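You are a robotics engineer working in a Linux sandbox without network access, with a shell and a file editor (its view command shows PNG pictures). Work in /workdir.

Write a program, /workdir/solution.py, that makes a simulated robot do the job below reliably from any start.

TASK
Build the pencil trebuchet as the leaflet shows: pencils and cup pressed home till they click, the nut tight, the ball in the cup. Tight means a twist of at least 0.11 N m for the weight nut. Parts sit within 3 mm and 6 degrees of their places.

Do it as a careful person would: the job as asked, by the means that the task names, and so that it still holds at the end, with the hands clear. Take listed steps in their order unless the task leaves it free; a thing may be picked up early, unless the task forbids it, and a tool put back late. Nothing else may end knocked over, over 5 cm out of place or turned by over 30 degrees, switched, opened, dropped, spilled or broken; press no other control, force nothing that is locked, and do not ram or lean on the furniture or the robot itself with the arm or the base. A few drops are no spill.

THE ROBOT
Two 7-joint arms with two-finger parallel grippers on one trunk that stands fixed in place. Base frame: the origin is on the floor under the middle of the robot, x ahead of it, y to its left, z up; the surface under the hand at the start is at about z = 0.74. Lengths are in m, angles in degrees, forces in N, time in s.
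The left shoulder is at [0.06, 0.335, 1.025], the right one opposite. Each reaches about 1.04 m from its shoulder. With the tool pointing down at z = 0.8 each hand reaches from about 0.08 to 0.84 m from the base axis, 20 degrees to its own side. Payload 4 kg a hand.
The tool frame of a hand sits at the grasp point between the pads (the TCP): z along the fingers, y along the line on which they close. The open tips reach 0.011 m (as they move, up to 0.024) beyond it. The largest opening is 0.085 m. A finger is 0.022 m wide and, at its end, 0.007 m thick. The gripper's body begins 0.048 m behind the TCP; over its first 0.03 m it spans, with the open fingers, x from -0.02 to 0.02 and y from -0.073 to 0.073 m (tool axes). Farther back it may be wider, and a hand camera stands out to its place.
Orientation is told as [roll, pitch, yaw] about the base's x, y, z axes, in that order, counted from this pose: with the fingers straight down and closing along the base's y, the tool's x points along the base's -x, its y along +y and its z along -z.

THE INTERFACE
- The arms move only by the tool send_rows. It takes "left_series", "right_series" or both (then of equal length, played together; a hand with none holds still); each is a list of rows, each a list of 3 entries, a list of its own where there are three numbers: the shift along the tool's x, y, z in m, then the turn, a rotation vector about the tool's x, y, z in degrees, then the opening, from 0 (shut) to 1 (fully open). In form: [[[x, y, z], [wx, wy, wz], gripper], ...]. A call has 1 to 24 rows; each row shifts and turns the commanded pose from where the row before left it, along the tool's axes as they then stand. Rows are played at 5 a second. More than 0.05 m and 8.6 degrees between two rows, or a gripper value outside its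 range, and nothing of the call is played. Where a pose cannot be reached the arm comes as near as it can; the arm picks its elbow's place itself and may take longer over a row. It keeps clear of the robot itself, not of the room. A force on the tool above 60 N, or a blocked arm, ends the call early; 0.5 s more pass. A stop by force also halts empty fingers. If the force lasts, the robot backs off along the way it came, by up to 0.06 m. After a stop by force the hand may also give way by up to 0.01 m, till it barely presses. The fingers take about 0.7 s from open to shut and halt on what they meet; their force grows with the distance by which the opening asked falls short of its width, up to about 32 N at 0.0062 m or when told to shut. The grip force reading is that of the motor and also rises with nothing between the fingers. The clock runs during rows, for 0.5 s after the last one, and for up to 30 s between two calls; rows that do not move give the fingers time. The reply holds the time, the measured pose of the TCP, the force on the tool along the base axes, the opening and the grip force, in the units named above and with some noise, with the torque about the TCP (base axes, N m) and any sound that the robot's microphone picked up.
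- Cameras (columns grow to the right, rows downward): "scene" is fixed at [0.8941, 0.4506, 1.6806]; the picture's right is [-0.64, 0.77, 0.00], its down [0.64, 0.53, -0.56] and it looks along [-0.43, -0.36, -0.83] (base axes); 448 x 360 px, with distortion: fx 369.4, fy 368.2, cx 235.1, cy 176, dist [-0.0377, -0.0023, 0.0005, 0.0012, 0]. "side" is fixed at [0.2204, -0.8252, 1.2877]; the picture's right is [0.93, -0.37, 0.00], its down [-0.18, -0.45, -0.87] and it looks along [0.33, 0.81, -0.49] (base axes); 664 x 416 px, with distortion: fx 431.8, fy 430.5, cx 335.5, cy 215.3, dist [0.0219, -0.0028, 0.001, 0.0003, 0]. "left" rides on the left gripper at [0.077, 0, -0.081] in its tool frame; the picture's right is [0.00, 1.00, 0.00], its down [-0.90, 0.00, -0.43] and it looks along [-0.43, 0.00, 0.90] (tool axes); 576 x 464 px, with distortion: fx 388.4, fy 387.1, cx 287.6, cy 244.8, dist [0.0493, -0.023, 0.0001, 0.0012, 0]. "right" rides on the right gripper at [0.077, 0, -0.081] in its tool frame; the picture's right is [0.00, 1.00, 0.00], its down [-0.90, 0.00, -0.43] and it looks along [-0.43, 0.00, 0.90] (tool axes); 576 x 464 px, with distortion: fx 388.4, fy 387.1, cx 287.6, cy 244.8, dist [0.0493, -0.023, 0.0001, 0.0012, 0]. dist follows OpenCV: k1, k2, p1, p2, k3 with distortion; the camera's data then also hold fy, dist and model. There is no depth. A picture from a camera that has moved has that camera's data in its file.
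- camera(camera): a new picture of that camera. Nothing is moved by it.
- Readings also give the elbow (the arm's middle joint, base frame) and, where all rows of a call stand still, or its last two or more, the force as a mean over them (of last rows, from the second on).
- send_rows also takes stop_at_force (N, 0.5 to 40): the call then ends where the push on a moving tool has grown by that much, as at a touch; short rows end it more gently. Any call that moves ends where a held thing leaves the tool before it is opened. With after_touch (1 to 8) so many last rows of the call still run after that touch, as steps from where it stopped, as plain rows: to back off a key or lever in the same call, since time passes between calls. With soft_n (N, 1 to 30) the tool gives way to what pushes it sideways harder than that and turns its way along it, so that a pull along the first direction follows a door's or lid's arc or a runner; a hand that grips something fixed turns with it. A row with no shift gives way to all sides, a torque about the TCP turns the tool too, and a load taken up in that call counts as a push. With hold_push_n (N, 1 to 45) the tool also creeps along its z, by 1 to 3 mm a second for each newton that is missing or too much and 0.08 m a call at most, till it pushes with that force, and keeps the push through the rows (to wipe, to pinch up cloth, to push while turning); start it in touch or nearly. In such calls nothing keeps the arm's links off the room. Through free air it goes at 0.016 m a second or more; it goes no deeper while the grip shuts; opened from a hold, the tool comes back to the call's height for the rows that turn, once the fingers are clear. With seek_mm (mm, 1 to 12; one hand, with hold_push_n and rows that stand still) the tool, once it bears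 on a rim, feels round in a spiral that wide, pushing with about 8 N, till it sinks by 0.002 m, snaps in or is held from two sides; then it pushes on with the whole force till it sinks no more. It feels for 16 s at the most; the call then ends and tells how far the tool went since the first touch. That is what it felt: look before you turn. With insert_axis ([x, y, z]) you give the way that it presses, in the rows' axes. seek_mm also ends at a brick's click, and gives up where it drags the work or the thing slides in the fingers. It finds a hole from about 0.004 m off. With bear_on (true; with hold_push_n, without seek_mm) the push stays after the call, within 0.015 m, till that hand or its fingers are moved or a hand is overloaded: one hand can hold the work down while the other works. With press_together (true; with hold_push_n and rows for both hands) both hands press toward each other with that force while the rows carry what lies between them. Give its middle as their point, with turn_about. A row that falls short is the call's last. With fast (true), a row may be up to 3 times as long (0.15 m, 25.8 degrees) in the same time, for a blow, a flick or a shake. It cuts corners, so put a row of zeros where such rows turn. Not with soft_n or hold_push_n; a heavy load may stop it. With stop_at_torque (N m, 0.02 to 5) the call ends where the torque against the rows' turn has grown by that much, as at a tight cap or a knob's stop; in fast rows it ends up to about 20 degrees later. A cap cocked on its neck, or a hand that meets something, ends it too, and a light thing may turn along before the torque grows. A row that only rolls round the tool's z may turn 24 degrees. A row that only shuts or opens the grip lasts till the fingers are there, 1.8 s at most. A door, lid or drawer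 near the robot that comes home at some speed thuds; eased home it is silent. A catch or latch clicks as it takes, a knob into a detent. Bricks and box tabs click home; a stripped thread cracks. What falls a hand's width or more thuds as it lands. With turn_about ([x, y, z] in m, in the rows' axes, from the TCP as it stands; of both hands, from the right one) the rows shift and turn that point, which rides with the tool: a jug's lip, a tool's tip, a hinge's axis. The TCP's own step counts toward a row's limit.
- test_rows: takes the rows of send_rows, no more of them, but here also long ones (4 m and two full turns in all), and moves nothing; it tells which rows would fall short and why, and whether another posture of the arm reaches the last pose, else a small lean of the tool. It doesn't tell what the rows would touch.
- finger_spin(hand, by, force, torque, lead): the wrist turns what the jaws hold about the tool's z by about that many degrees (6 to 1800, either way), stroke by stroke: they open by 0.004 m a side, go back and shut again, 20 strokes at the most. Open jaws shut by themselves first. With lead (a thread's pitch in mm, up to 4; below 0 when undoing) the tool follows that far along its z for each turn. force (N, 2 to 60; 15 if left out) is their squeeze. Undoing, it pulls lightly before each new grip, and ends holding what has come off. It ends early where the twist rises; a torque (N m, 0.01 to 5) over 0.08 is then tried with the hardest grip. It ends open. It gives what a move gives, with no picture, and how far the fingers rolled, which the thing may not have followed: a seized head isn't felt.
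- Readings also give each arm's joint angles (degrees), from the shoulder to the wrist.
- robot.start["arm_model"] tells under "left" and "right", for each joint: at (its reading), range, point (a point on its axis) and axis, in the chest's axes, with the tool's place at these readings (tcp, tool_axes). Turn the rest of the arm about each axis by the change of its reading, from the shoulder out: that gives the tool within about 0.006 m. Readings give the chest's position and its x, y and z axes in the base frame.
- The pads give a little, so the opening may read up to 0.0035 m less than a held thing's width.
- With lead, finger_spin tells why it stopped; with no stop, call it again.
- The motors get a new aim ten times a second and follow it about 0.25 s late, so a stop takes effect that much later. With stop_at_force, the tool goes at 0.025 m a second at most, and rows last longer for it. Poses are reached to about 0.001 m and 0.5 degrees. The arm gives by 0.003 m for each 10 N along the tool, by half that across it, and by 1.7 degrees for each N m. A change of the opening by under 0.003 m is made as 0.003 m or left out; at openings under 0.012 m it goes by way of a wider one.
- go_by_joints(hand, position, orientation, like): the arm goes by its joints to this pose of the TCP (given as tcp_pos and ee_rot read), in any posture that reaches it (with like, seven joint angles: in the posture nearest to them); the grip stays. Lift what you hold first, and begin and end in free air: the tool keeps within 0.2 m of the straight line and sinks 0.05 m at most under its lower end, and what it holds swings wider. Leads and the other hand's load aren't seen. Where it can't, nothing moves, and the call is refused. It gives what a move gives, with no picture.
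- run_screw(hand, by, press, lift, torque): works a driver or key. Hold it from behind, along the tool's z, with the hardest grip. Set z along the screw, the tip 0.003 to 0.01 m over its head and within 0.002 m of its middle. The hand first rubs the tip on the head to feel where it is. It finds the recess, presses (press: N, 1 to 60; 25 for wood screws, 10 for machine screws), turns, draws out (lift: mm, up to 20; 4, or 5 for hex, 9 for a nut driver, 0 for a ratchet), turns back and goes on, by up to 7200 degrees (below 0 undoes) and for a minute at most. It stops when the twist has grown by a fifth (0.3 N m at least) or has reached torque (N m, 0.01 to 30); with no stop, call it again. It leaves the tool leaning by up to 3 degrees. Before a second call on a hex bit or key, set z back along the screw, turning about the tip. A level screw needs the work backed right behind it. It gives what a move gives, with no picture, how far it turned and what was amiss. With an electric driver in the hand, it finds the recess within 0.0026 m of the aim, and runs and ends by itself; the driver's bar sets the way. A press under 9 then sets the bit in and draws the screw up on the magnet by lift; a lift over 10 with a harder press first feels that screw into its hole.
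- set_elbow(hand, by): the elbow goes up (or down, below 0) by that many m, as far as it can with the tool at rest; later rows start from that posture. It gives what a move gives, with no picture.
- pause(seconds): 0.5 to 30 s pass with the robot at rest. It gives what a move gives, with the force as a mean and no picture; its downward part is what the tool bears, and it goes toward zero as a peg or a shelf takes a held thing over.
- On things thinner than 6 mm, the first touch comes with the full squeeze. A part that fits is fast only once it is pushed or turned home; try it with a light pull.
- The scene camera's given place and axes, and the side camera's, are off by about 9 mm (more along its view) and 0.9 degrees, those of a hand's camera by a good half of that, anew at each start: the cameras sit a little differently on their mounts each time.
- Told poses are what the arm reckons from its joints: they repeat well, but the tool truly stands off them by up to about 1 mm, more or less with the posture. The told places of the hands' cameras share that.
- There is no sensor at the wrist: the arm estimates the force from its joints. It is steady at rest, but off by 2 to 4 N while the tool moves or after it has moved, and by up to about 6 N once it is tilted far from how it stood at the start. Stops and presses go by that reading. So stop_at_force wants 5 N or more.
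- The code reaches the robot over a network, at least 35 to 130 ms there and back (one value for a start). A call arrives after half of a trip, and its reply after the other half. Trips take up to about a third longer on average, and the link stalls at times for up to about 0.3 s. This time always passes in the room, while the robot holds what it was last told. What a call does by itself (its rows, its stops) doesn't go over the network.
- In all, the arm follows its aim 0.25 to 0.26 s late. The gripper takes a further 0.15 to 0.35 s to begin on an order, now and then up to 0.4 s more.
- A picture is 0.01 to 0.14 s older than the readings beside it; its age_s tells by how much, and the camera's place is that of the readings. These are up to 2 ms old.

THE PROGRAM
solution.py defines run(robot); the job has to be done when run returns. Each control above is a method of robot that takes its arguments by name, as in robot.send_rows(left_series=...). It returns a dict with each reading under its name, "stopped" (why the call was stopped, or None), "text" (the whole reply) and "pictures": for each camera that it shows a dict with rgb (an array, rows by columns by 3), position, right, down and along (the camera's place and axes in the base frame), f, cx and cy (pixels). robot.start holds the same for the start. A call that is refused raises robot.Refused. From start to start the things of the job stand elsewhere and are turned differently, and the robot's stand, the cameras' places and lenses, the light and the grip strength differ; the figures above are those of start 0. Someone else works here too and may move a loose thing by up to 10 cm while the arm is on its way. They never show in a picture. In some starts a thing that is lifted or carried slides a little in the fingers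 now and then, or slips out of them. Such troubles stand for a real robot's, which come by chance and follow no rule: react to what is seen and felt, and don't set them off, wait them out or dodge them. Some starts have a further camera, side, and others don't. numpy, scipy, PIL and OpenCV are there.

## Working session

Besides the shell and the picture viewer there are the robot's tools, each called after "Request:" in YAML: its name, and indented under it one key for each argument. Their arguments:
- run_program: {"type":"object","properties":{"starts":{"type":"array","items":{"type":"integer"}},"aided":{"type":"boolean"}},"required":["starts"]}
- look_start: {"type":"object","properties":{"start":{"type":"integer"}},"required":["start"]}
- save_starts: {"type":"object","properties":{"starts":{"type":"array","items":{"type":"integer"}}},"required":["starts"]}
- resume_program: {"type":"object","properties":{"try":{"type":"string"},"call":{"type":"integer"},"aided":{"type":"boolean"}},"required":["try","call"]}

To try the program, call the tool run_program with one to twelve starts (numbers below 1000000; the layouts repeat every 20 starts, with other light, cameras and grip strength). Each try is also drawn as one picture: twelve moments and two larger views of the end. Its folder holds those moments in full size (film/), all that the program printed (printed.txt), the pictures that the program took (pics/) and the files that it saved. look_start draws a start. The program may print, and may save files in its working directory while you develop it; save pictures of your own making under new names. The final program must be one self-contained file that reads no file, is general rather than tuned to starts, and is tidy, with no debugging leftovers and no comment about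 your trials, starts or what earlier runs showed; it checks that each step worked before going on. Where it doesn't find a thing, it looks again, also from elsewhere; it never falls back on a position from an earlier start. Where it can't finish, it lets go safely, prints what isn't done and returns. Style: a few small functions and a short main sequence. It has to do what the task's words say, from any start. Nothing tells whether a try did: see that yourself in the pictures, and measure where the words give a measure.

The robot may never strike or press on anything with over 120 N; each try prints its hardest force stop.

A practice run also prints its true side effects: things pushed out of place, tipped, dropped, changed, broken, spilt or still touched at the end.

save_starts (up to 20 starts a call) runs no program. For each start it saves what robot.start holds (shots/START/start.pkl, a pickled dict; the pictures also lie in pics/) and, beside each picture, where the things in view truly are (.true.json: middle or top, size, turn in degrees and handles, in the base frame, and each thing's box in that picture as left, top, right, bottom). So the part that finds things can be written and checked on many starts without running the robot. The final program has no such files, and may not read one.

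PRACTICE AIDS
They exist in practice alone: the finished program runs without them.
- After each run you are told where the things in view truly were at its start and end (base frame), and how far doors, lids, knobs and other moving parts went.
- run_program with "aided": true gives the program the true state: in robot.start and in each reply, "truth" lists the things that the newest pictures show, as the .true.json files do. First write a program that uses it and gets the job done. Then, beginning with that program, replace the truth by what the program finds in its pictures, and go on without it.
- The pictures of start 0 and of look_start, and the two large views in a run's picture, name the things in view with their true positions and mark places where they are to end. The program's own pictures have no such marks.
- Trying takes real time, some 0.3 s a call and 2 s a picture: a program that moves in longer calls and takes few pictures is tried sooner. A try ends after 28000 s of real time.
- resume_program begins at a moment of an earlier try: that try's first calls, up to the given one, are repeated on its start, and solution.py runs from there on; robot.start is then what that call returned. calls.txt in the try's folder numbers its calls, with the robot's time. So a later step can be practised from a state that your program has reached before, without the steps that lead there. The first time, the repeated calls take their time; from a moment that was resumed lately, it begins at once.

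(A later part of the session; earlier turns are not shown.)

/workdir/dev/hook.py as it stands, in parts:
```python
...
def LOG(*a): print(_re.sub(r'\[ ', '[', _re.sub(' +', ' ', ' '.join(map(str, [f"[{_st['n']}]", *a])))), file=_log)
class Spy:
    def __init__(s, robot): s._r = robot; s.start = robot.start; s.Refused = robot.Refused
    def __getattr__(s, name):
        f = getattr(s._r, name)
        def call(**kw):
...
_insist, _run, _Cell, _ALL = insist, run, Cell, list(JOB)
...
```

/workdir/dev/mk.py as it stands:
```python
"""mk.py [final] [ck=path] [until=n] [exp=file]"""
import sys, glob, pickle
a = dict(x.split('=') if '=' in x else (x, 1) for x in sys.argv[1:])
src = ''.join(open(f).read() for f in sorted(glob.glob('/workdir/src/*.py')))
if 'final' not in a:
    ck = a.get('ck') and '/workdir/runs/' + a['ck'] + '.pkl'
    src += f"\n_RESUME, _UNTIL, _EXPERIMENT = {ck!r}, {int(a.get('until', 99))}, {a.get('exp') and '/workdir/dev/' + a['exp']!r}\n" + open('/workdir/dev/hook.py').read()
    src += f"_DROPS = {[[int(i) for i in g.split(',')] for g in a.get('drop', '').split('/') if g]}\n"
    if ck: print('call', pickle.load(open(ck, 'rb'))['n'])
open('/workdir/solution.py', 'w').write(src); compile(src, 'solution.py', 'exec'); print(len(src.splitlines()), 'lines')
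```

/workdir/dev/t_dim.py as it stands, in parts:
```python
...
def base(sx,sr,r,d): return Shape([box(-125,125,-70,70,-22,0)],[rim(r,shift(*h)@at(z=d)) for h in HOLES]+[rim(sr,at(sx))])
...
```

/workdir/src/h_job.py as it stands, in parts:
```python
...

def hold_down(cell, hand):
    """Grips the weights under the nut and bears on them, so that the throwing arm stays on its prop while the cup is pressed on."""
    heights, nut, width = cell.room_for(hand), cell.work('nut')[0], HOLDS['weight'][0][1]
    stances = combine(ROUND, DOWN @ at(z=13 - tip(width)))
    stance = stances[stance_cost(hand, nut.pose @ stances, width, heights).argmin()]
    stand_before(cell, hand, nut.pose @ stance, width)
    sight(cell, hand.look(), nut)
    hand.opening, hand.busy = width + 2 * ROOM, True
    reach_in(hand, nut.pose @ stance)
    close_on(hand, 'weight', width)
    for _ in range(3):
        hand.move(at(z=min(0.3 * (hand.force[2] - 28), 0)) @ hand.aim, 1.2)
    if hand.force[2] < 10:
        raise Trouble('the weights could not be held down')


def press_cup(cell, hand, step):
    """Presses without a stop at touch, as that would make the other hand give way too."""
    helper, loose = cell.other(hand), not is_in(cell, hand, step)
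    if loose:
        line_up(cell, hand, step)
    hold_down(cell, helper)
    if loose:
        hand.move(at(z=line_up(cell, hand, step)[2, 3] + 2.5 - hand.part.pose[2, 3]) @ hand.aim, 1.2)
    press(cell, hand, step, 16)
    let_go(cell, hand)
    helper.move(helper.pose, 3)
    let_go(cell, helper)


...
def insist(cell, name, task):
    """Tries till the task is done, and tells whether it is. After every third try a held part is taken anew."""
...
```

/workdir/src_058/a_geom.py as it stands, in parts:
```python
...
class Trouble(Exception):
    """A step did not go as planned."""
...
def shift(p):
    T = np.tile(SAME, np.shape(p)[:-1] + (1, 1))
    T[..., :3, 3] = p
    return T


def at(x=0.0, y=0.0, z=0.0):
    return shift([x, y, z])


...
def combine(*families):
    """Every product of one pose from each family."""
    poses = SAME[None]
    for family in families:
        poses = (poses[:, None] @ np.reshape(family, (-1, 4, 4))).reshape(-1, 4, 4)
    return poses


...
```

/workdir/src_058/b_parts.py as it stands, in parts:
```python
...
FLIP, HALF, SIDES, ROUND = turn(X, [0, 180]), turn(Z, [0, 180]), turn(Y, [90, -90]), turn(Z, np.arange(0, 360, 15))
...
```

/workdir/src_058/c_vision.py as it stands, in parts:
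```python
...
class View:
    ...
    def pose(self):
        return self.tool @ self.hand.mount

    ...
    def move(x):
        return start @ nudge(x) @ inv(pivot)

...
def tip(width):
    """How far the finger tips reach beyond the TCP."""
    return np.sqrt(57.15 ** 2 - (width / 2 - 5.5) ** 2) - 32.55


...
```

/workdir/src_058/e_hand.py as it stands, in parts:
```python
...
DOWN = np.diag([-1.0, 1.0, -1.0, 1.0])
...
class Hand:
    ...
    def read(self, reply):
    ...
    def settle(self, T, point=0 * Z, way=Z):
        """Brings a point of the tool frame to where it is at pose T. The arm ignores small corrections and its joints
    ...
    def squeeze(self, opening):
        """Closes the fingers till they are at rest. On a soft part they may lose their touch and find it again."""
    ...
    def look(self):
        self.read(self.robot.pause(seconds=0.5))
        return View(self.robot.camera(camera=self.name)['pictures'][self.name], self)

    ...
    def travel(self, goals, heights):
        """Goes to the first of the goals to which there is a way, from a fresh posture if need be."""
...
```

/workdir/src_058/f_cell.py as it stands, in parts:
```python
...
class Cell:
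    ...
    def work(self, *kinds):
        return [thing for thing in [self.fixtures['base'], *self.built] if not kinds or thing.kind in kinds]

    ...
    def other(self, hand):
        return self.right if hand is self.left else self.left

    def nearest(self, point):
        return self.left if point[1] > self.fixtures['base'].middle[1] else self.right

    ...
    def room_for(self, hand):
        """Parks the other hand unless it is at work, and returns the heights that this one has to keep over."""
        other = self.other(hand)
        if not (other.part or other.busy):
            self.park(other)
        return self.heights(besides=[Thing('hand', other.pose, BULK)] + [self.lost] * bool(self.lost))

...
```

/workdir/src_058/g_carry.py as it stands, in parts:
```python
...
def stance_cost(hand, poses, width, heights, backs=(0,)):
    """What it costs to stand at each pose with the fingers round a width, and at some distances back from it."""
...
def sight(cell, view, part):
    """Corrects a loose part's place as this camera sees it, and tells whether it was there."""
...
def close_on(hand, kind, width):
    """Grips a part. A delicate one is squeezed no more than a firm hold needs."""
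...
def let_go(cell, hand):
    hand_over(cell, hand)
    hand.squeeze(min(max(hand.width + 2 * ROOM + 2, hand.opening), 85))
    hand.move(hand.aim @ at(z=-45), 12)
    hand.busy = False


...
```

```bash
cd /workdir/runs; d=$(ls -d 06*_start50108 | tail -1); echo $d; awk '/locate .*_r nut/{p=1} p' $d/log.txt | sed -E 's/ q\[[^]]*\]//' | cut -c1-215 | head -120
```

```text
062_start50108
[885] locate 0885_r nut 1 merit 0.66 at [518.4 -91.2 974.8] d [1. 0.4 0. ] rot [0. -0. 0.] 
[886] send r5 [518.4 -90.7 1014.4] r[0.1 -0.1 123.5] F[-1. -1.3 1.6] w41.3 g0.1 | 
[887] send r4 [518.3 -91.6 1013.1] r[0.1 -0.1 123.5] F[-1. 1.7 0.8] w41.3 g0.2 | 
[888] send r4 [518.2 -91.3 1014. ] r[0.1 -0.1 123.5] F[-0.5 -0.3 -1.1] w41.3 g0.0 | 
[889] send r9 force=8 [518.3 -91.2 978.1] r[0.1 -0.1 123.5] F[-1.2 0. 0.1] w41.3 g0.0 | 
[890] send r1 [518.2 -91.1 978.2] r[0.1 -0.1 123.5] F[-1.5 0.3 -0.3] w33.5 g32.8 | 
[891] send r1 [518.2 -91.1 978.2] r[0.1 -0.1 123.5] F[-1.3 0.3 0. ] w33.5 g32.7 | 
[892] send r7 [519.2 -90.8 977.6] r[-0.3 -0.1 123.7] F[-3.6 -2.1 14.2] w33.5 g33.0 | 
[893] send r4 [519.4 -90.8 977.2] r[-0.5 0. 123.4] F[-3.4 -1.3 18.5] w33.5 g32.6 | 
[894] send r3 [520.4 -91. 974. ] r[-0.5 0. 123.2] F[-2.6 -1.3 17.8] w33.5 g32.8 | 
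[896] send l4 [509.4 154.4 992.9] r[0.2 0.1 79.1] F[-1. 0.5 -1.3] w29.3 g18.4 [520.7 -91.1 973.9] r[-0.6 0. 123.3] F[-2.3 -1.5 17.6] w33.5 g33.1 | 
[898] follow 0898_l cup 1 merit 0.82 at [509.1 153.9 971.4] d [-0. -0. 0.1] rot [0.1 -0.1 0. ] 
[898] locate 0898_l arm 1 merit 0.63 at [511.8 12.5 955.2] d [1.1 0.5 0. ] rot [0. -0. 0.7] 
[899] send l7 [503.5 127. 973.7] r[0.3 0. 79.6] F[-0.9 2.3 0. ] w29.3 g18.2 [520.8 -91. 973.8] r[-0.6 0. 123.3] F[-2.2 -1.2 17.5] w33.5 g33.2 | 
[900] send l4 [503.5 127.5 973.6] r[0.3 0.1 79.6] F[-0.8 0. 0.7] w29.3 g18.2 [520.2 -90.9 973.7] r[-0.6 0.1 123.2] F[-1.6 -0.4 18.1] w33.5 g32.9 | 
[901] send l4 [502.6 127.7 973.6] r[0.3 0.1 79.6] F[-0.9 -0.9 -0.2] w29.3 g18.2 [520.1 -91. 973.6] r[-0.6 0. 123.3] F[-1.9 -1. 17.7] w33.5 g33.2 | 
[902] send l4 [503.5 127.8 973.7] r[0.3 0. 79.6] F[-1.3 1.7 0. ] w29.3 g18.3 [520. -91.1 973.5] r[-0.6 0. 123.2] F[-1.6 0. 16.9] w33.5 g33.2 | 
[903] send l5 [503.7 127.8 969.5] r[0.1 0. 79.6] F[-1.4 2.6 3.1] w29.3 g17.8 [520.4 -90.8 972.5] r[-0.5 0. 123.2] F[-0.2 -1. 15. ] w33.5 g33.1 | 
[904] send l1 [504.2 127.7 968.7] r[0.1 0. 79.6] F[-1.9 1.6 3.6] w29.3 g18.2 [520.5 -91. 972.3] r[-0.4 0. 123.2] F[0.8 0.7 13. ] w33.5 g32.6 | 
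[905] send l1 [504.5 127.8 967.5] r[0.2 0.1 79.6] F[-1.8 2.2 6.1] w29.3 g17.8 [520.5 -91.2 972.3] r[-0.5 0. 123.2] F[0.3 1.5 14.3] w33.5 g33.2 | 
[906] send l1 [503.8 127.5 966. ] r[0.1 0. 79.6] F[0.4 1.3 4.7] w29.3 g18.4 [520.2 -91.1 972.3] r[-0.6 0. 123.3] F[-2. -0.5 13.8] w33.5 g33.0 | 
[907] send l1 [504.1 127.6 964.6] r[0.2 0. 79.6] F[-1.4 2.9 4.4] w29.3 g17.8 [520.6 -91. 972.1] r[-0.4 0. 123.2] F[2. 0.2 12.3] w33.5 g32.6 | heard: snap
[908] send l1 [503.7 127.6 964.4] r[0.3 0. 79.6] F[-1.2 2.2 -1.3] w39.5 g0.0 [520. -91.4 971.4] r[-0.7 0. 123.3] F[-0.4 -0.2 11.9] w33.5 g32.6 | 
[909] send l1 [503.8 127.6 964.7] r[0.3 0. 79.6] F[-1.1 2.3 -1.3] w39.5 g0.1 [519.9 -91.4 971.4] r[-0.7 0. 123.3] F[-0.4 -0.3 11.9] w33.5 g33.0 | 
[910] send l4 [503.6 127.6 1007.6] r[0.3 0. 79.6] F[-1.1 2.5 -0.3] w39.5 g0.0 [519.9 -91.4 971.4] r[-0.7 0. 123.3] F[-0.5 -0.3 12.5] w33.5 g32.5 | 
[911] send r5 [519.8 -90.5 976.5] r[-0.4 0.2 123.2] F[-0.9 -0.8 1.6] w33.5 g32.3 | 
[912] send r1 [519.9 -90.3 975.5] r[-0.4 0.2 123.2] F[-0.8 1. 1.4] w43.5 g0.0 | 
[913] send r1 [519.9 -90.3 975.7] r[-0.5 0.2 123.2] F[-1. 0.9 1.4] w43.5 g0.1 | 
[914] send r4 [519.5 -90.8 1020.8] r[-0.5 0.2 123.2] F[-1.1 -0.7 0.5] w43.5 g0.1 | 
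[916] locate 0916_l arm 1 merit 0.57 at [513.2 11.5 955.2] d [1.4 -1. 0. ] rot [0. 0. -0.] 
[916] locate 0916_l cup 1 merit 0.83 at [504.5 127.5 945.5] d [0.1 1.1 1. ] rot [0. 0. -0.] 
[916] === repeat 0
[918] send r12 [468.5 -399.4 1041.6] r[-0.1 0.1 179.9] F[-0.2 0.8 -0.6] w43.5 g0.2 | 
[920] send l17 [505.6 125.5 1020.5] r[-0.2 0. -160.4] F[-1.5 1.9 -1.4] w60.5 g0.1 | 
[922] send r11 [521.7 -91.3 1034.4] r[0.1 0.1 124.4] F[-0.4 -0.7 -0.2] w63.5 g0.0 | 
[924] locate 0924_r nut 1 merit 0.62 at [520.8 -91.2 974.9] d [-1.4 0.4 0. ] rot [0. 0. 0.2] 
[925] send r5 [520.1 -90.8 1014.9] r[0. 0.1 124.4] F[0.7 0.1 0. ] w41.5 g0.1 | 
[926] send r4 [521.1 -91.9 1013.6] r[0. 0.1 124.4] F[-1.4 1.8 0.9] w41.5 g0.1 | 
[927] send r4 [520.8 -90.4 1013.6] r[0. 0.1 124.4] F[-1.2 -0.5 0.8] w41.5 g0.1 | 
[928] send r4 [521.5 -91.4 1013.7] r[0. 0.1 124.4] F[-1.2 -1.6 0.3] w41.5 g0.1 | 
[929] send r9 force=8 [520.7 -91.9 977.8] r[0.1 0.1 124.4] F[-1.1 -0.9 0.5] w41.5 g0.0 | 
[930] send r1 [520.6 -92. 978.6] r[0.1 0.1 124.4] F[-2.3 -0.8 0.4] w33.5 g33.6 | 
[931] send r1 [520.6 -92. 978.6] r[0.1 0.1 124.4] F[-2.2 -0.7 0.3] w33.5 g32.5 | 
[932] send r7 [522.1 -91.5 978. ] r[-0.3 0.1 124.4] F[-1.5 -1. 12.6] w33.5 g32.3 | 
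[933] send r4 [522.9 -91.6 976.9] r[-0.6 0.1 124.3] F[-1.8 -1.8 17.1] w33.5 g33.0 | 
[934] send r3 [522.7 -91.6 972.8] r[-0.7 0.1 124.2] F[-1.5 -0.8 16.5] w33.5 g32.6 | 
[935] send l5 [504.8 125.6 1001. ] r[-0.2 0. -160.5] F[-1.6 1. -1.5] w38.5 g0.0 [522.6 -91.7 972.6] r[-0.7 0.1 124.2] F[-1.7 -0.8 16.7] w33.5 g33.2 | 
[936] send l4 [504.8 126. 1000.6] r[-0.2 0. -160.5] F[-0.2 2.3 -1.3] w38.5 g0.1 [522.6 -91.7 972.6] r[-0.7 0.1 124.2] F[-1.7 -0.8 16.7] w33.5 g33.3 | 
[937] send l4 [504.2 126.6 1001.5] r[-0.2 0. -160.5] F[-1.3 1. -1.5] w38.5 g0.1 [522.6 -91.7 972.6] r[-0.7 0.1 124.2] F[-1.8 -0.8 16.8] w33.5 g33.1 | 
[938] send l4 [504.8 126.2 1001.2] r[-0.2 0. -160.4] F[0.2 0.2 -1. ] w38.5 g0.0 [522.6 -91.7 972.6] r[-0.7 0.1 124.2] F[-1.7 -0.8 16.7] w33.5 g33.6 | 
[939] send l9 force=8 [504.1 126.3 966.7] r[-0.2 0. -160.5] F[0. 1.9 0.2] w38.5 g0.1 [522.6 -91.7 972.6] r[-0.7 0.1 124.2] F[-1.8 -0.8 16.7] w33.5 g32.7 | 
[940] send l1 [504.1 126.6 966.9] r[-0.4 0. -160.4] F[-1.7 2.8 0.3] w29.5 g18.6 [522.7 -91.9 972.6] r[-0.7 0.1 124.2] F[-0.7 -0.6 16.1] w33.5 g32.5 | 
[941] send l1 [504.1 126.6 966.9] r[-0.4 0. -160.4] F[-1.6 3.2 0.3] w29.5 g18.2 [522.7 -91.9 972.6] r[-0.7 0.1 124.2] F[-0.5 -0.6 15.9] w33.5 g32.3 | 
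[942] send l1 [504.3 126.6 965.9] r[-0.3 0. -160.5] F[-1.5 3. 1.1] w29.5 g18.0 [522.7 -91.8 972.5] r[-0.6 0.2 124.1] F[-0.2 -0.4 15.8] w33.5 g32.9 | 
[943] send l1 [504.9 126.7 965.3] r[-0.3 0. -160.4] F[-2. 3.3 2.2] w29.5 g18.4 [522.8 -91.8 972.5] r[-0.6 0.1 124.1] F[-0.4 -0.3 16.2] w33.5 g33.1 | 
[944] send l1 [504.5 126.6 964.5] r[-0.3 0. -160.5] F[-0.9 2.7 2.3] w29.5 g18.4 [522.7 -91.5 972. ] r[-0.7 0.1 124.2] F[0.1 0. 15. ] w33.5 g33.0 | 
[945] send l1 [505. 126.8 963.8] r[-0.2 0.1 -160.5] F[-0.9 2.7 5.3] w29.5 g18.1 [522.9 -91.4 971.8] r[-0.6 0.1 124.1] F[0.3 0.5 16.1] w33.5 g32.9 | 
[946] send l1 [504.6 126.7 963.3] r[-0.2 0.1 -160.4] F[0.4 3.5 5.1] w29.5 g18.0 [522.6 -91.4 971.7] r[-0.6 0.2 124.1] F[1.2 -0.7 13.3] w33.5 g32.6 | 
[947] send l1 [504.9 127. 962.5] r[-0.2 0.1 -160.5] F[0.6 3.3 4.8] w29.5 g18.3 [522.7 -91.2 971.8] r[-0.6 0.1 124. ] F[-1. -0.7 13.9] w33.5 g32.8 | 
[948] send l1 [504.5 126.9 962.2] r[-0.2 0.1 -160.4] F[-1.2 3.4 5.1] w29.5 g18.6 [522.8 -91.3 971.5] r[-0.5 0.1 124.1] F[0.2 0.1 12.9] w33.5 g33.2 | 
[949] send l1 [505.2 126.8 961.8] r[-0.1 0.3 -160.4] F[-1.1 4.1 6.2] w29.5 g17.8 [522.8 -91.4 972.1] r[-0.5 0.2 124. ] F[1.5 -1.2 13.8] w33.5 g33.0 | 
[950] send l1 [505.9 126.8 960.9] r[-0.1 0.2 -160.4] F[0.4 3.5 6.6] w29.5 g18.9 [523.1 -91.3 972. ] r[-0.3 0.1 124. ] F[1.1 1.8 14.1] w33.5 g33.0 | 
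[951] send l1 [506.1 126.8 960.4] r[-0.1 0.3 -160.4] F[0. 0.9 0.4] w39.5 g0.0 [522.5 -91.6 971.2] r[-0.8 0.1 124.2] F[-0.9 -1.5 14.5] w33.5 g33.3 | 
[952] send l1 [506.2 126.8 960.6] r[-0.1 0.3 -160.4] F[-0.1 1. 0.4] w39.5 g0.0 [522.5 -91.6 971.1] r[-0.8 0.1 124.2] F[-1.3 -1. 14.7] w33.5 g32.5 | 
[953] send l4 [504.4 127. 1000.6] r[0.1 -0.1 -160.4] F[-0.1 1.3 -1.6] w39.5 g0.1 [522.5 -91.6 971.1] r[-0.8 0.1 124.3] F[-1.3 -0.6 14.7] w33.5 g33.0 | 
[954] send r5 [522.9 -90.9 974.4] r[-0.6 0.2 124.2] F[0.1 -0.4 1.1] w33.5 g32.9 | 
[955] send r1 [522.5 -91.2 974.1] r[-0.6 0.2 124.2] F[0.9 -0.2 0.9] w43.5 g0.0 | 
[956] send r1 [522.5 -91.5 973.7] r[-0.6 0.2 124.2] F[-0.5 -0.1 1.3] w43.5 g0.0 | 
[957] send r4 [521.4 -91.7 1018.8] r[-0.6 0.2 124.1] F[0.5 -0.7 0.1] w43.5 g0.0 | 
[957] === repeat 1
[959] send r12 [469.1 -400. 1040.8] r[0.1 0. 179.9] F[-1.1 -0.6 0.9] w43.5 g0.0 | 
[961] send l3 [505.4 125.5 1020.6] r[0.1 -0.1 -160.4] F[-1.4 2.1 -0.4] w60.7 g0.1 | 
[963] send r11 [519.7 -90.4 1034.7] r[0.1 0.1 124.8] F[-1.5 0.6 -1.5] w63.5 g0.1 | 
[965] locate 0965_r nut 1 merit 0.64 at [522.9 -91. 974.9] d [2.1 0.2 0. ] rot [-0. -0. 0.] 
[966] send r5 [522.8 -90.8 1014.5] r[0.1 0. 124.4] F[-2. 0.5 0.5] w41.5 g0.0 | 
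[967] send r4 [522.6 -90.7 1013.5] r[0. 0. 124.4] F[-0.6 1. 1.7] w41.5 g0.0 | 
[968] send r4 [523. -90.9 1013.5] r[0.1 0. 124.4] F[-0.3 0.1 0. ] w41.5 g0.2 | 
[969] send r9 force=8 [523.1 -90.8 978.6] r[0.1 0. 124.4] F[-1.2 -0.6 1. ] w41.5 g0.0 | 
[970] send r1 [522.9 -90.9 978.9] r[0.1 0. 124.4] F[-0.5 -0.4 1.4] w33.5 g33.1 | 
[971] send r1 [522.9 -90.9 978.9] r[0.1 0. 124.4] F[-0.6 -0.4 1.3] w33.5 g33.0 | 
[972] send r7 [523.2 -90.8 978.4] r[-0.2 0. 124.5] F[-1.8 -2.1 12.3] w33.5 g32.9 | 
[973] send r4 [523.6 -91.3 976.8] r[-0.6 0. 124.4] F[-1.5 -1.3 16.3] w33.5 g32.9 | 
[974] send r3 [524.2 -91.3 973.8] r[-0.7 0. 124.3] F[-1.6 -2.1 16.6] w33.5 g32.9 | 
[975] send l5 [504.5 125.3 1000.7] r[0.1 -0.2 -160.4] F[-1.3 1. -1.6] w37.5 g0.0 [524.2 -91.3 973.7] r[-0.6 0. 124.3] F[-1.3 -2.1 16.4] w33.5 g32.5 | 
[976] send l4 [504.7 126. 1001.4] r[0.1 -0.2 -160.4] F[-1. 1.8 -1.1] w37.5 g0.0 [524.3 -91.4 973.7] r[-0.6 0. 124.3] F[-1.2 -2.2 16.3] w33.5 g32.6 | 
[977] send l4 [504.2 126.6 1001.1] r[0.1 -0.2 -160.4] F[-1. -0.4 -1.3] w37.5 g0.1 [524.3 -91.4 973.6] r[-0.6 0. 124.4] F[-1.1 -2.3 16. ] w33.5 g32.7 | 
[978] send l4 [504.3 126.2 1001.1] r[0.1 -0.2 -160.4] F[-1.4 2.5 -1.7] w37.5 g0.0 [524.4 -91.5 973.6] r[-0.6 0. 124.4] F[-1. -2.3 16.1] w33.5 g32.9 | 
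[979] send l9 force=8 [504.8 126.1 966.3] r[0.1 -0.2 -160.4] F[-1.6 0.4 -1. ] w37.5 g0.0 [524.4 -91.5 973.6] r[-0.6 0. 124.4] F[-1. -2.3 16.2] w33.5 g33.1 | 
[980] send l1 [504.7 126.5 966.6] r[-0.1 -0.1 -160.3] F[-0.9 2.2 -1. ] w30.0 g17.5 [524.4 -91.6 973.6] r[-0.6 0. 124.3] F[-1. -2. 16.] w33.5 g33.1 | 
[981] send l1 [504.7 126.5 966.5] r[-0.1 -0.1 -160.3] F[-0.7 2.5 -1.1] w30.0 g17.9 [524.5 -91.7 973.6] r[-0.6 0.1 124.3] F[-1.1 -2.1 16.1] w33.5 g32.5 | 
[982] send l1 [504.5 126.5 965.9] r[0. -0.1 -160.4] F[-0.1 2.5 0.1] w30.0 g17.2 [524.4 -91.6 973.6] r[-0.6 0.1 124.3] F[-1.1 -2. 15.9] w33.5 g32.8 | 
[983] send l1 [504.7 126.7 964.6] r[-0.1 -0.1 -160.4] F[-0.6 3.7 1.1] w30.0 g18.1 [524.2 -91.5 973.5] r[-0.6 0.1 124.3] F[-1.7 -1.9 16.1] w33.5 g33.0 | 
[984] send l1 [504.4 127. 963.6] r[0. -0.1 -160.4] F[-0.5 3.1 2. ] w30.0 g17.9 [524. -91.2 973.5] r[-0.6 0.1 124.3] F[-2.1 -1.7 16.4] w33.5 g33.1 | 
[985] send l1 [504.8 126.8 963.2] r[-0.1 -0.1 -160.4] F[-2.1 4. 3.1] w30.0 g17.3 [523.8 -91.2 973.5] r[-0.6 0. 124.3] F[-2.2 -1.7 16.5] w33.5 g32.8 | 
[986] send l1 [504.7 127. 962.5] r[0. -0.1 -160.4] F[-1.8 3.2 4.4] w30.0 g17.3 [523.9 -91.1 973.1] r[-0.5 0. 124.3] F[-1.9 -2.5 16.5] w33.5 g32.6 | 
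[987] send l1 [505.4 126.8 961.2] r[0. 0. -160.3] F[0.7 3.3 4.1] w30.0 g17.5 [523.8 -91.2 972.1] r[-0.5 0. 124.3] F[-1.3 -0.1 14.1] w33.5 g33.1 | 
[988] send l1 [505.3 126.9 960.8] r[0.1 0. -160.4] F[-0.9 3.8 6.3] w30.0 g17.5 [523.8 -91.1 971.8] r[-0.4 0. 124.3] F[-0.5 -0.8 14. ] w33.5 g33.1 | 
[989] send l1 [505.2 126.9 960.3] r[0.1 0.1 -160.3] F[-0.4 3. 5.8] w30.0 g17.6 [523.9 -91.2 971.8] r[-0.4 0. 124.3] F[-1.4 0.3 14.8] w33.5 g33.1 | 
[990] send l1 [505.4 126.8 959.6] r[0.1 0.1 -160.3] F[-1.6 4.2 6.1] w30.0 g17.7 [524.1 -91.1 971.8] r[-0.4 0. 124.3] F[-1.8 -1.6 14. ] w33.5 g33.0 | 
[991] send l1 [505. 127.1 961.5] r[0.1 0.1 -160.3] F[-0.8 1.5 -0.7] w40.0 g0.0 [524.2 -91.4 971.1] r[-0.7 -0.1 124.4] F[-1.4 -1. 15. ] w33.5 g32.5 | 
[992] send l1 [505.1 127.1 961.8] r[0.1 0.1 -160.3] F[-0.8 1.4 -0.7] w40.0 g0.0 [524.2 -91.4 971.1] r[-0.6 -0.1 124.4] F[-1.2 -1.1 15.1] w33.5 g32.5 | 
[993] send l4 [505.1 126.4 1000.5] r[-0.3 0. -160.3] F[0.1 1.7 -2.6] w40.0 g0.0 [524.2 -91.4 971.1] r[-0.6 -0.1 124.4] F[-1.2 -1. 14.9] w33.5 g32.6 | 
[994] send r5 [523.7 -91.1 975.1] r[-0.4 0. 124.3] F[-2.5 0. 0.4] w33.5 g33.0 | 
[995] send r1 [524.1 -90.8 975.3] r[-0.7 0. 124.3] F[0.1 0.9 1.3] w43.5 g0.1 | 
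[996] send r1 [524.1 -90.9 975.3] r[-0.7 0. 124.3] F[0.2 1. 1.2] w43.5 g0.1 | 
[997] send r4 [523.8 -91.8 1020.3] r[-0.7 0.1 124.3] F[0.2 -0.7 0.8] w43.5 g0.0 | 
[997] === repeat 2
[999] send r12 [469. -399.9 1041.8] r[0. 0. -179.9] F[-1.2 1.6 1. ] w43.5 g0.0 | 
[1001] send l3 [505.4 124.9 1020.3] r[-0.4 -0.1 -160.3] F[-0.3 2.3 -2.5] w60.0 g0.1 | 
[1003] send r11 [522.5 -90. 1035.5] r[0.1 -0.2 124.7] F[-0.6 0. 0.6] w63.5 g0.0 | 
[1005] locate 1005_r nut 1 merit 0.65 at [523.3 -90.9 974.9] d [0.4 0.1 0. ] rot [-0. -0. 0.] 
[1006] send r5 [523. -90.2 1015.1] r[0.1 -0.3 124.7] F[-1.3 0.2 2.1] w41.5 g0.0 | 
[1007] send r4 [523.7 -91. 1014. ] r[0.1 -0.3 124.7] F[-0.1 -0.1 2.2] w41.5 g0.1 | 
[1008] send r4 [523.1 -91. 1013.8] r[0.1 -0.3 124.7] F[-2.2 1.2 -0.2] w41.5 g0.1 | 
[1009] send r9 force=8 [523. -90.9 978. ] r[0.1 -0.3 124.7] F[-0.7 1.3 1.5] w41.5 g0.0 | 
[1010] send r1 [522.9 -90.8 977.9] r[0.1 -0.3 124.7] F[-0.7 1.3 1.5] w33.5 g32.8 | 
[1011] send r1 [522.9 -90.8 977.9] r[0.1 -0.3 124.7] F[-0.8 1.3 1.6] w33.5 g32.7 | 
[1012] send r7 [523.4 -91.3 977.6] r[-0.2 -0.3 124.8] F[-0.4 1. 11.4] w33.5 g32.8 | 
[1013] send r5 [524. -91.3 976.7] r[-0.5 -0.1 124.5] F[-1.1 0.4 17.8] w33.5 g32.6 | 
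[1014] send r3 [524.9 -91.2 974.7] r[-0.6 0. 124.5] F[-2. 0.2 17.8] w33.5 g33.4 | 
```

```bash
cd /workdir/dev; python3 - <<'E'
p='/workdir/src/h_job.py'; s=open(p).read()
a=s.index('def hold_down'); b=s.index('def press_cup')
s=s[:a]+'''def hold_down(cell, hand):
    """Bears on the weights' stud with shut fingers, so that the throwing arm stays on its prop while the cup is pressed on."""
    heights, nut = cell.room_for(hand), cell.work('nut')[0]
    stances = combine(at(z=25.6 + tip(0)), ROUND, DOWN)
    stance = stances[stance_cost(hand, nut.pose @ stances, 0, heights).argmin()]
    hand.opening = 0.0
    hand.travel(at(z=25) @ nut.pose @ stance, heights)
    hand.busy = True
    sight(cell, hand.look(), nut)
    hand.settle(nut.pose @ stance)
    if not hand.move(at(z=-22) @ hand.aim, 1.2, stop_at_force=6):
        raise Trouble('the stud was not felt')
    for _ in range(2):
        hand.move(at(z=0.3 * (hand.force[2] - 34)) @ hand.aim, 1.2)


'''+s[b:]
open(p,'w').write(s)
E
cat > e_hold.py <<'E'
def experiment(cell):
    insist(cell, *_ALL[19])
    cup, nut = cell.work('cup')[0], cell.work('nut')[0]; hand = cell.nearest(cup.middle); helper = cell.other(hand)
    T = at(z=-45) @ hand.aim; base = helper.aim
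    hand.opening = 38; hand.move(at(z=1.5) @ T, 10); close_on(hand, 'cup', 29.8); up = hand.aim
    for k, w in enumerate([0, 0, 0, 10, 10]):
        LOG('=== repeat', k, w)
        try:
            helper.squeeze(w); sight(cell, helper.look(), nut)
            S = shift(nut.pose[:3, 3] + (25.6 + tip(0)) * Z - base[:3, 3]) @ base
            helper.settle(S); helper.move(at(z=-22) @ helper.aim, 1.2, stop_at_force=6)
            for _ in range(3): helper.move(at(z=0.3 * (helper.force[2] - 42)) @ helper.aim, 1.2)
            for _ in range(5): hand.move(at(z=-2.4) @ hand.aim, 1.2)
        except Trouble: pass
        with suppress(Trouble): hand.move(up, 2)
        with suppress(Trouble): helper.move(helper.pose, 3)
        with suppress(Trouble): helper.move(at(z=35) @ helper.aim, 10)
    let_go(cell, hand)
E
python3 mk.py ck=058_start50108/ck18 exp=e_hold.py
```

```text
call 822
1708 lines
```

Request:
resume_program:
  try: "058_start50108"
  call: 822

```text
start 50108: the program ran to its end; ended at 1700 s after 203 calls; force stops 0; side effects: none; picture: runs/063_start50108/film.png
truly, at the start (base frame, m): trebuchet base middle [0.515, -0.022, 0.751], turned -87.0 degrees; pencil grip middle [0.545, 0.292, 0.766], turned 14.0 degrees; pencil grip middle [0.41, 0.101, 0.757], turned -106.0 degrees; pencil grip middle [0.641, -0.099, 0.757], turned -149.0 degrees; pencil grip middle [0.396, -0.079, 0.757], turned -51.0 degrees; cross brace middle [0.488, 0.278, 0.762], turned 0.0 degrees; bearing block middle [0.778, 0.213, 0.759], turned 3.0 degrees; cross brace middle [0.433, 0.278, 0.762], turned 0.0 degrees; bearing block middle [0.349, 0.058, 0.759], turned -87.0 degrees; red prop middle [0.61, -0.373, 0.835], turned -90.0 degrees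; throwing arm middle [0.496, -0.243, 0.79], turned 0.0 degrees; steel weight middle [0.681, -0.17, 0.744], turned -91.0 degrees; steel weight middle [0.654, -0.239, 0.752], turned -120.0 degrees; steel weight middle [0.763, -0.319, 0.744], turned 33.0 degrees; cork ball middle [0.388, -0.141, 0.751], turned 124.0 degrees; green pencil middle [0.615, 0.326, 0.838], turned -90.0 degrees
truly, at the end (base frame, m): trebuchet base middle [0.515, -0.021, 0.751], turned -87.0 degrees; pencil grip middle [0.558, -0.043, 0.779], turned -15.0 degrees; pencil grip middle [0.475, -0.048, 0.779], turned -90.0 degrees; pencil grip middle [0.472, 0.0, 0.779], turned -77.0 degrees; pencil grip middle [0.556, 0.005, 0.779], turned -31.0 degrees; cross brace middle [0.517, -0.045, 0.801], turned 93.0 degrees; bearing block middle [0.473, -0.023, 0.922], turned 93.0 degrees; cross brace middle [0.514, 0.003, 0.801], turned 93.0 degrees; bearing block middle [0.558, -0.019, 0.922], turned -87.0 degrees; red prop middle [0.519, -0.091, 0.841], turned -56.0 degrees; throwing arm middle [0.516, 0.013, 0.955], turned -86.0 degrees; steel weight middle [0.523, -0.09, 0.946], turned -85.0 degrees; steel weight middle [0.522, -0.09, 0.955], turned -104.0 degrees; steel weight middle [0.522, -0.09, 0.964], turned 56.0 degrees; cork ball middle [0.388, -0.141, 0.751], turned 124.0 degrees; green pencil middle [0.559, -0.043, 0.834], turned -132.0 degrees
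step 18 calls 1025 t 1699.7 cpu 9
```

```bash
cd /workdir/runs; d=$(ls -d 06*_start50108 | tail -1); echo $d; awk '/locate .*_r nut/{p=1} p' $d/log.txt | sed -E 's/ q\[[^]]*\]//; s/ r\[[^]]*\]//g' | grep -v -E "send r4 .* 101[0-9]\.|send r4 .* 102[0-9]\." | cut -c1-200 | head -130
```

```text
063_start50108
[886] locate 0886_r nut 1 merit 0.59 at [517.8 -91.5 974.8] d [0.3 0.2 0. ] rot [0. -0. 0.1] 
[887] send r5 [516.9 -90.7 1017.6] F[-1.1 -0.4 -0.3] w0.0 g24.0 | 
[891] send r19 force=6 [518.6 -91.7 1009. ] F[-0.7 0.3 2.4] w0.0 g23.1 | stopped in row 12 (right hand): ; 
[892] send r8 [518.9 -91.3 1008.4] F[-1.8 0.8 14.1] w0.0 g22.8 | 
[893] send r5 [519.4 -91.2 1008.3] F[-1.6 0. 23.1] w0.0 g23.5 | 
[895] send l4 [510.5 152.4 994.1] F[-0.5 0.8 -2. ] w29.3 g18.2 [519.4 -91.3 1008.3] F[-1.6 -0.4 22.7] w0.0 g22.8 | 
[897] follow 0897_l cup 1 merit 0.77 at [510.3 152.6 972.3] d [-0.1 -0.1 0.4] rot [2.9 -0.6 -0. ] 
[897] locate 0897_l arm 1 merit 0.15 at [509.4 10.9 955.2] d [-1.4 -1. -0. ] rot [-0. 0. 0.1] 
[897] locate 0897_l arm 1 merit 0.63 at [516.3 12.5 955.2] d [5.5 0.6 0. ] rot [0. 0. -0.7] 
[898] send l6 [511.6 126.8 974.1] F[-0.1 1.8 -0.5] w29.3 g18.1 [519.5 -91.4 1008.3] F[-1.7 -0.6 23.4] w0.0 g22.8 | 
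[899] send l4 [510.9 128.2 973.8] F[-1.6 1.4 -1.5] w29.3 g18.0 [519.7 -91.4 1008.3] F[-0.5 0.1 23.7] w0.0 g22.9 | 
[900] send l4 [510.7 128.3 974. ] F[-0.4 1. -0.8] w29.3 g18.0 [519.6 -91.2 1008.3] F[0.3 0.1 24. ] w0.0 g22.8 | 
[901] send l5 [510.4 128.7 969.5] F[-0.8 0.2 -0.4] w29.3 g17.9 [519.8 -90.6 1008.2] F[0.1 0.8 20.6] w0.0 g23.6 | 
[902] send l1 [509.9 128.6 968. ] F[-1.3 0.5 2.6] w29.3 g18.1 [519.4 -90.1 1008.2] F[-1.3 0.4 26. ] w0.0 g23.1 | 
[903] send l1 [510.4 128.9 966.8] F[-1.1 0.3 1.8] w29.3 g18.5 [519.7 -89.7 1008.3] F[0. 1.2 23.9] w0.0 g23.1 | 
[904] send l1 [509.8 128.6 965.9] F[-0.4 0.8 -0.1] w29.3 g18.4 [519.3 -89.4 1008.3] F[-0.4 1.8 22.8] w0.0 g23.0 | 
[905] send l1 [510.2 128.9 964.7] F[-1. 0.3 -0.8] w29.3 g18.3 [519.1 -89.2 1008.4] F[-1.5 3.7 24.4] w0.0 g23.0 | 
[906] send l1 [509.8 128.6 963.5] F[-0.7 0.8 0. ] w29.3 g18.6 [518.7 -89. 1008.5] F[-1.8 3.4 23.7] w0.0 g22.2 | 
[907] send l1 [510.3 128.7 962.5] F[-1.1 0.9 2.3] w29.3 g18.0 [519.1 -88.8 1008.5] F[-1.1 4.2 24.2] w0.0 g22.5 | 
[908] send l1 [510.2 128.4 960.9] F[-0.6 -0.2 1.1] w29.3 g18.0 [518.7 -88.8 1008.7] F[-1.6 2. 23.1] w0.0 g23.0 | 
[909] send l1 [510.6 128.6 959.6] F[-0.4 -1.3 1.5] w29.3 g18.0 [518.5 -88.4 1008.8] F[-2. 3.2 22.5] w0.0 g22.4 | 
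[910] send l1 [510.3 128.3 958.4] F[-0.1 0. 1. ] w29.3 g18.0 [518.6 -88.4 1008.8] F[-1.9 3.3 22.9] w0.0 g22.5 | 
[911] send l1 [510.8 128.4 958. ] F[-0.5 -0.7 0.8] w29.3 g17.6 [518.2 -88.3 1008.8] F[-2.4 3.5 24.1] w0.0 g22.9 | 
[912] send l1 [510.6 128.3 956.9] F[-0.1 -1.5 0.7] w29.3 g18.0 [518.4 -88.5 1008.8] F[-1.8 4.8 23.4] w0.0 g23.2 | 
[913] send l1 [510.9 128.3 955.5] F[-1.6 -1. 6.4] w29.3 g17.9 [518.6 -88.4 1008.8] F[-1.3 1.3 31.3] w0.0 g23.1 | 
[914] send l1 [510.4 128.9 954. ] F[-1.5 -1.5 1.6] w29.3 g18.1 [518.4 -87.9 1008.7] F[-1.3 3.5 23.9] w0.0 g22.9 | heard: snap
[915] send l1 [510.3 129.6 953. ] F[-2.1 2.1 -1.7] w39.5 g0.0 [519.7 -91.7 1008.2] F[0. -0.7 23.7] w0.0 g22.4 | 
[916] send l1 [510.3 129.5 953.2] F[-2.1 2.3 -1.7] w39.5 g0.0 [519.8 -91.8 1008.2] F[0. -0.7 23.1] w0.0 g22.3 | 
[917] send l4 [510.8 132.4 997.7] F[-0.6 1.5 -2.6] w39.5 g0.0 [519.8 -91.9 1008.2] F[-1. -0.9 23.9] w0.0 g22.6 | 
[918] send r5 [518.3 -91.4 1008.9] F[0.1 -0.3 2.3] w0.0 g23.1 | 
[919] send r1 [518.7 -89.8 1009.5] F[-1.6 2.2 3.9] w10.0 g0.0 | 
[920] send r1 [518.7 -89.9 1009.5] F[-1.5 2.3 3.8] w10.0 g0.1 | 
[921] send r4 [517.4 -91.2 1052.5] F[-0.1 0.5 -0.3] w10.0 g0.1 | 
[923] locate 0923_l arm 1 merit 0.58 at [514.1 10.5 955.2] d [-2.2 -2. 0. ] rot [0. 0. 0.1] 
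[923] locate 0923_l cup 1 merit 0.54 at [508.1 127. 945.1] d [0.4 1.5 0.6] rot [0.1 0. -0. ] 
[924] send l5 [511.3 131.9 953.2] F[0.4 1.5 -0.7] w39.5 g0.0 | 
[925] send l1 [511.3 132. 953.3] F[0.4 1.7 -0.5] w29.5 g18.5 | 
[926] send l1 [511.3 132. 953.3] F[0.4 1.7 -0.5] w29.5 g17.9 | 
[926] === repeat 0 0
[927] send r1 [517.4 -91. 1052.1] F[-0.2 0.6 0. ] w0.0 g26.2 | 
[928] send r1 [517.4 -90.9 1052.1] F[-0.2 0.6 -0.2] w0.0 g26.5 | 
[930] locate 0930_r nut 1 merit 0.68 at [518.4 -92. 974.9] d [-1.7 1. 0. ] rot [0. 0. -0.] 
[931] send r6 [517.6 -91.5 1017.1] F[-1.1 -0.3 0.7] w0.0 g26.3 | 
[934] send r19 force=6 [519. -92.3 1009.2] F[-0.9 1.7 2.2] w0.0 g26.7 | stopped in row 12 (right hand): ; 
[935] send r10 [520.2 -92.2 1008.6] F[-1.3 -0.1 19.1] w0.0 g22.5 | 
[936] send r6 [521.5 -92. 1008.5] F[-1.2 -1.6 28.3] w0.0 g23.3 | 
[937] send r4 [522.4 -91.8 1008.3] F[-1.3 -1.9 34.7] w0.0 g22.8 | 
[938] send l2 [510.6 133.1 952.3] F[-1.2 4.3 0.5] w29.5 g17.9 [522.3 -91. 1008.6] F[-2. -1.3 34.8] w0.0 g22.7 | 
[939] send l2 [511. 132.8 950.1] F[-0.4 3.5 2.3] w29.5 g18.0 [522.7 -90.8 1008.7] F[-0.8 -0.3 34.2] w0.0 g26.2 | 
[940] send l2 [511. 132.6 948.5] F[0.6 3.1 2.1] w29.5 g18.3 [523.1 -90.5 1008.8] F[0.1 0.1 33. ] w0.0 g26.9 | 
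[941] send l2 [511.2 132.5 946.3] F[0.5 2.8 1.8] w29.5 g18.3 [523.8 -90.2 1008.7] F[1.3 0.4 33.1] w0.0 g26.4 | 
[942] send l2 [511.6 132.1 944.2] F[0.6 3.1 3.8] w29.5 g18.0 [523.9 -89.9 1008.9] F[1.8 0.8 34. ] w0.0 g26.5 | 
[943] send l6 [510.5 132.4 953.2] F[-0.5 1.8 -1.5] w29.5 g18.0 [521.9 -91.7 1008.3] F[-2. -0.8 35.1] w0.0 g23.1 | 
[944] send r8 [521.4 -91.6 1009.2] F[-0.8 -1.5 4.5] w0.0 g26.6 | 
[945] send r4 [521.3 -91.6 1043.2] F[-1.3 -0.2 -0.4] w0.0 g26.8 | 
[945] === repeat 1 0
[946] send r1 [521.2 -91.6 1042.8] F[-1.4 0. -0.4] w0.0 g26.6 | 
[948] locate 0948_r nut 1 merit 0.62 at [518.6 -91.6 974.9] d [0.2 0.3 0. ] rot [0. -0. 0.2] 
[949] send r6 [518.1 -91. 1016.7] F[-0.8 -0.1 1.1] w0.0 g26.8 | 
[953] send r19 force=6 [519.1 -91.3 1008.9] F[-2.5 -0.6 1.3] w0.0 g27.2 | stopped in row 12 (right hand): ; 
[954] send r11 [520.3 -91.6 1008.5] F[-1.5 -0.5 19.2] w0.0 g22.7 | 
[955] send r6 [521.5 -91.5 1008.5] F[-1.9 -0.4 27.4] w0.0 g22.6 | 
[956] send r4 [522.6 -91.5 1008.4] F[-1.3 -0.2 34. ] w0.0 g22.9 | 
[957] send l2 [511.2 133.3 951.9] F[-0.9 3.1 0.1] w29.5 g17.6 [522.4 -90.6 1008.3] F[-2.7 -0.2 35.1] w0.0 g23.1 | 
[958] send l2 [510.3 132.8 949. ] F[0. 3.3 1.4] w29.5 g18.4 [522.4 -90.3 1008.4] F[-2.1 0.2 36.3] w0.0 g22.8 | 
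[959] send l2 [510.9 132.9 948. ] F[-0.5 3.4 2.9] w29.5 g18.2 [523.4 -90. 1008.6] F[0.5 -0.4 34.7] w0.0 g23.6 | 
[960] send l2 [511.2 133.1 946.1] F[0.4 2. 3.1] w29.5 g18.1 [523.8 -89.6 1008.7] F[1.6 0.3 34.4] w0.0 g23.4 | 
[961] send l2 [511.8 132.5 943.7] F[-1.1 1.8 2.8] w29.5 g17.6 [524.1 -89. 1008.7] F[1.9 0.7 34.9] w0.0 g23.0 | 
[962] send l6 [510.4 133.1 953.3] F[1.2 -0.7 -1.2] w29.5 g18.2 [522.4 -91.1 1008.1] F[-1. -0.9 35.5] w0.0 g22.1 | 
[963] send r8 [521.4 -90.6 1009.2] F[-1.1 0.4 2. ] w0.0 g26.5 | 
[964] send r4 [521.9 -91. 1043.9] F[0.7 0.5 0.3] w0.0 g26.5 | 
[964] === repeat 2 0
[965] send r1 [521.5 -90.4 1043.5] F[0.3 0.1 0.4] w0.0 g26.0 | 
[967] locate 0967_r nut 1 merit 0.59 at [519.8 -90.9 975. ] d [1.2 0.8 0. ] rot [0. -0. 0.] 
[968] send r6 [519.4 -89.8 1018.8] F[-2.5 0.7 0.8] w0.0 g26.4 | 
[972] send r19 force=6 [520.9 -90.8 1009. ] F[-1.3 0.7 1.8] w0.0 g26.9 | stopped in row 14 (right hand): ; 
[973] send r11 [522.3 -90.6 1008.6] F[-0.9 -0.6 19.2] w0.0 g23.6 | 
[974] send r6 [522.8 -90.5 1008.6] F[-1. -2.1 28.5] w0.0 g23.2 | 
[975] send r4 [523.3 -90.8 1008.6] F[-2.5 -1.7 33.3] w0.0 g22.5 | 
[976] send l2 [510.5 133.6 952. ] F[0.2 1.2 1.7] w29.5 g17.6 [523.3 -90.1 1008.4] F[-2.7 -1. 33.6] w0.0 g25.9 | 
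[977] send l2 [511.6 133.7 949.2] F[-0.3 1.5 0.7] w29.5 g17.9 [524.1 -89.5 1008.7] F[0. 0.2 30.9] w0.0 g27.1 | 
[978] send l2 [511.5 133.6 947.9] F[0.4 1.8 1.1] w29.5 g17.4 [524.6 -89.4 1008.8] F[-0.4 -1. 34.1] w0.0 g26.7 | 
[979] send l2 [511.8 133.4 945.3] F[0.2 1.7 1.6] w29.5 g17.8 [525.4 -88.8 1008.9] F[1.3 0.1 33. ] w0.0 g26.4 | 
[980] send l2 [512.1 133. 942.8] F[-0.7 0. 2.5] w29.5 g18.0 [525.7 -88.5 1009.1] F[2.1 0.9 33. ] w0.0 g26.2 | 
[981] send l6 [511.3 133.6 952.4] F[-0.5 0.5 -0.5] w29.5 g17.8 [523.2 -90.5 1008.6] F[-2.8 -0.1 36.4] w0.0 g22.8 | 
[982] send r8 [522.9 -90. 1009.4] F[-1.3 -0.7 4.3] w0.0 g26.3 | 
[983] send r4 [523.1 -89.5 1044. ] F[-1.1 0.2 1.2] w0.0 g26.4 | 
[983] === repeat 3 10
[984] send r1 [523. -89.4 1042.9] F[-0.8 1.2 0.4] w10.0 g0.1 | 
[985] send r1 [523. -89.4 1043. ] F[-0.7 1.2 0.3] w10.0 g0.0 | 
[987] locate 0987_r nut 1 merit 0.64 at [521. -90.2 975. ] d [1.2 0.6 0. ] rot [0. -0. 0.] 
[988] send r6 [520.5 -89. 1017.2] F[-0.4 0.3 1.5] w10.0 g0.2 | 
[992] send r19 force=6 [521.3 -90.3 1006.5] F[-0.1 0.8 2.6] w10.0 g0.4 | stopped in row 14 (right hand): ; 
[993] send r10 [522.2 -90. 1006.4] F[-2.1 -1.8 19.5] w10.5 g1.4 | 
[994] send r6 [523. -89.9 1006.4] F[-4. -2.9 29.1] w10.5 g2.6 | 
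[995] send r4 [523. -90. 1006.4] F[-4.4 -1.9 35.8] w10.5 g2.0 | 
[996] send l2 [510.8 133.8 952.6] F[-1.4 1.2 2.6] w29.5 g17.8 [523.2 -89.8 1006.4] F[-6.6 -2.4 34.2] w10.7 g2.4 | 
[997] send l2 [511.1 133.7 951.7] F[-1.4 2.6 4.8] w29.5 g17.9 [523. -89.5 1006.4] F[-6.7 -1.7 32.2] w10.7 g1.8 | 
[998] send l2 [510.9 133.6 950.4] F[-3.2 2.2 6.4] w29.5 g17.8 [522.5 -89.5 1006.6] F[-8.2 -2.2 38.2] w10.7 g2.7 | 
[999] send l2 [511.2 134. 946.3] F[0.6 0.5 6. ] w29.5 g17.5 [524.1 -89.5 1006.9] F[-3.7 -1.6 35.4] w10.5 g0.9 | 
[1000] send l2 [510.6 133.5 946.9] F[-2.2 2. 9.9] w29.5 g18.0 [523.2 -90.3 1006.3] F[-6.1 -3.4 34.7] w5.5 g1.7 | 
[1001] send l6 [511.1 133.8 953.2] F[0. 1.3 -2.4] w29.5 g17.1 [524.5 -90.4 1006. ] F[-2.9 -3.3 34.1] w10.0 g0.9 | 
[1002] send r8 [523.8 -90.4 1006.9] F[0.5 -2.4 2.8] w10.0 g0.6 | 
[1003] send r4 [523.6 -88.7 1041. ] F[-0.3 0.2 0.7] w9.5 g0.2 | 
[1003] === repeat 4 10
[1004] send r1 [523.1 -88.6 1041. ] F[-0.3 0.1 0.8] w9.5 g0.1 | 
[1006] locate 1006_r nut 1 merit 0.67 at [523. -91.1 975. ] d [2. -0.9 0. ] rot [-0. -0. -0.1] 
[1007] send r5 [522.4 -89.6 1017.6] F[-0.8 0.2 0.9] w9.5 g0.0 | 
[1011] send r19 force=6 [523. -90.8 1006.8] F[0.5 -0.7 1.9] w9.5 g0.3 | stopped in row 15 (right hand): ; 
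[1012] send r11 [523.8 -90.7 1006.3] F[-2. -3. 20.1] w10.0 g1.5 | 
[1013] send r6 [524. -90.8 1006.2] F[-3.2 -3.1 28.2] w10.0 g1.7 | 
[1014] send r4 [524.2 -90.8 1006.2] F[-4.8 -3.9 34.5] w10.5 g1.7 | 
[1015] send l2 [510.7 134. 950.9] F[-0.3 -0.7 -2.3] w29.5 g17.4 [523.7 -90.1 1006.3] F[-5.2 -2.1 34.6] w10.5 g2.0 | 
[1016] send l2 [510.5 133.8 949. ] F[-1. -1.2 -0.2] w29.5 g17.4 [523.6 -89.9 1006.3] F[-5.6 -1.5 34.7] w10.5 g1.8 | 
[1017] send l2 [510.9 133.9 947.8] F[-1.7 -1.2 2.1] w29.5 g17.0 [523.7 -89.7 1006.3] F[-5.2 -1.3 34.6] w10.5 g1.6 | 
[1018] send l2 [510.9 133.8 947.2] F[-2.3 -0.9 5. ] w29.5 g16.8 [523.8 -89.6 1006.3] F[-5.1 -1.2 34.5] w10.0 g1.5 | 
[1019] send l2 [511.2 133.8 946.9] F[-3. -0.4 8.3] w29.5 g18.2 [523.7 -89.6 1006.3] F[-5.1 -1. 34.6] w10.0 g1.3 | 
[1020] send l6 [510.4 133.9 951.5] F[0.7 -0.4 -1.4] w29.5 g17.0 [524.4 -90.3 1006.3] F[-3.9 -2.1 34.7] w10.0 g1.4 | 
[1021] send r8 [524.1 -90. 1006.8] F[-4.1 -1.3 2.5] w10.0 g0.7 | 
[1022] send r4 [524.5 -89.1 1041.2] F[-1.8 0.1 1.1] w9.5 g0.1 | 
[1023] send l1 [511.3 134.5 952.5] F[0. 2. -0.8] w39.3 g0.1 | 
[1024] send l1 [511.3 134.6 952.5] F[-0.1 2. -0.8] w39.3 g0.1 | 
[1025] send l4 [511.1 136.4 998.4] F[-0.5 -0.5 -1.3] w39.3 g0.0 | 
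```

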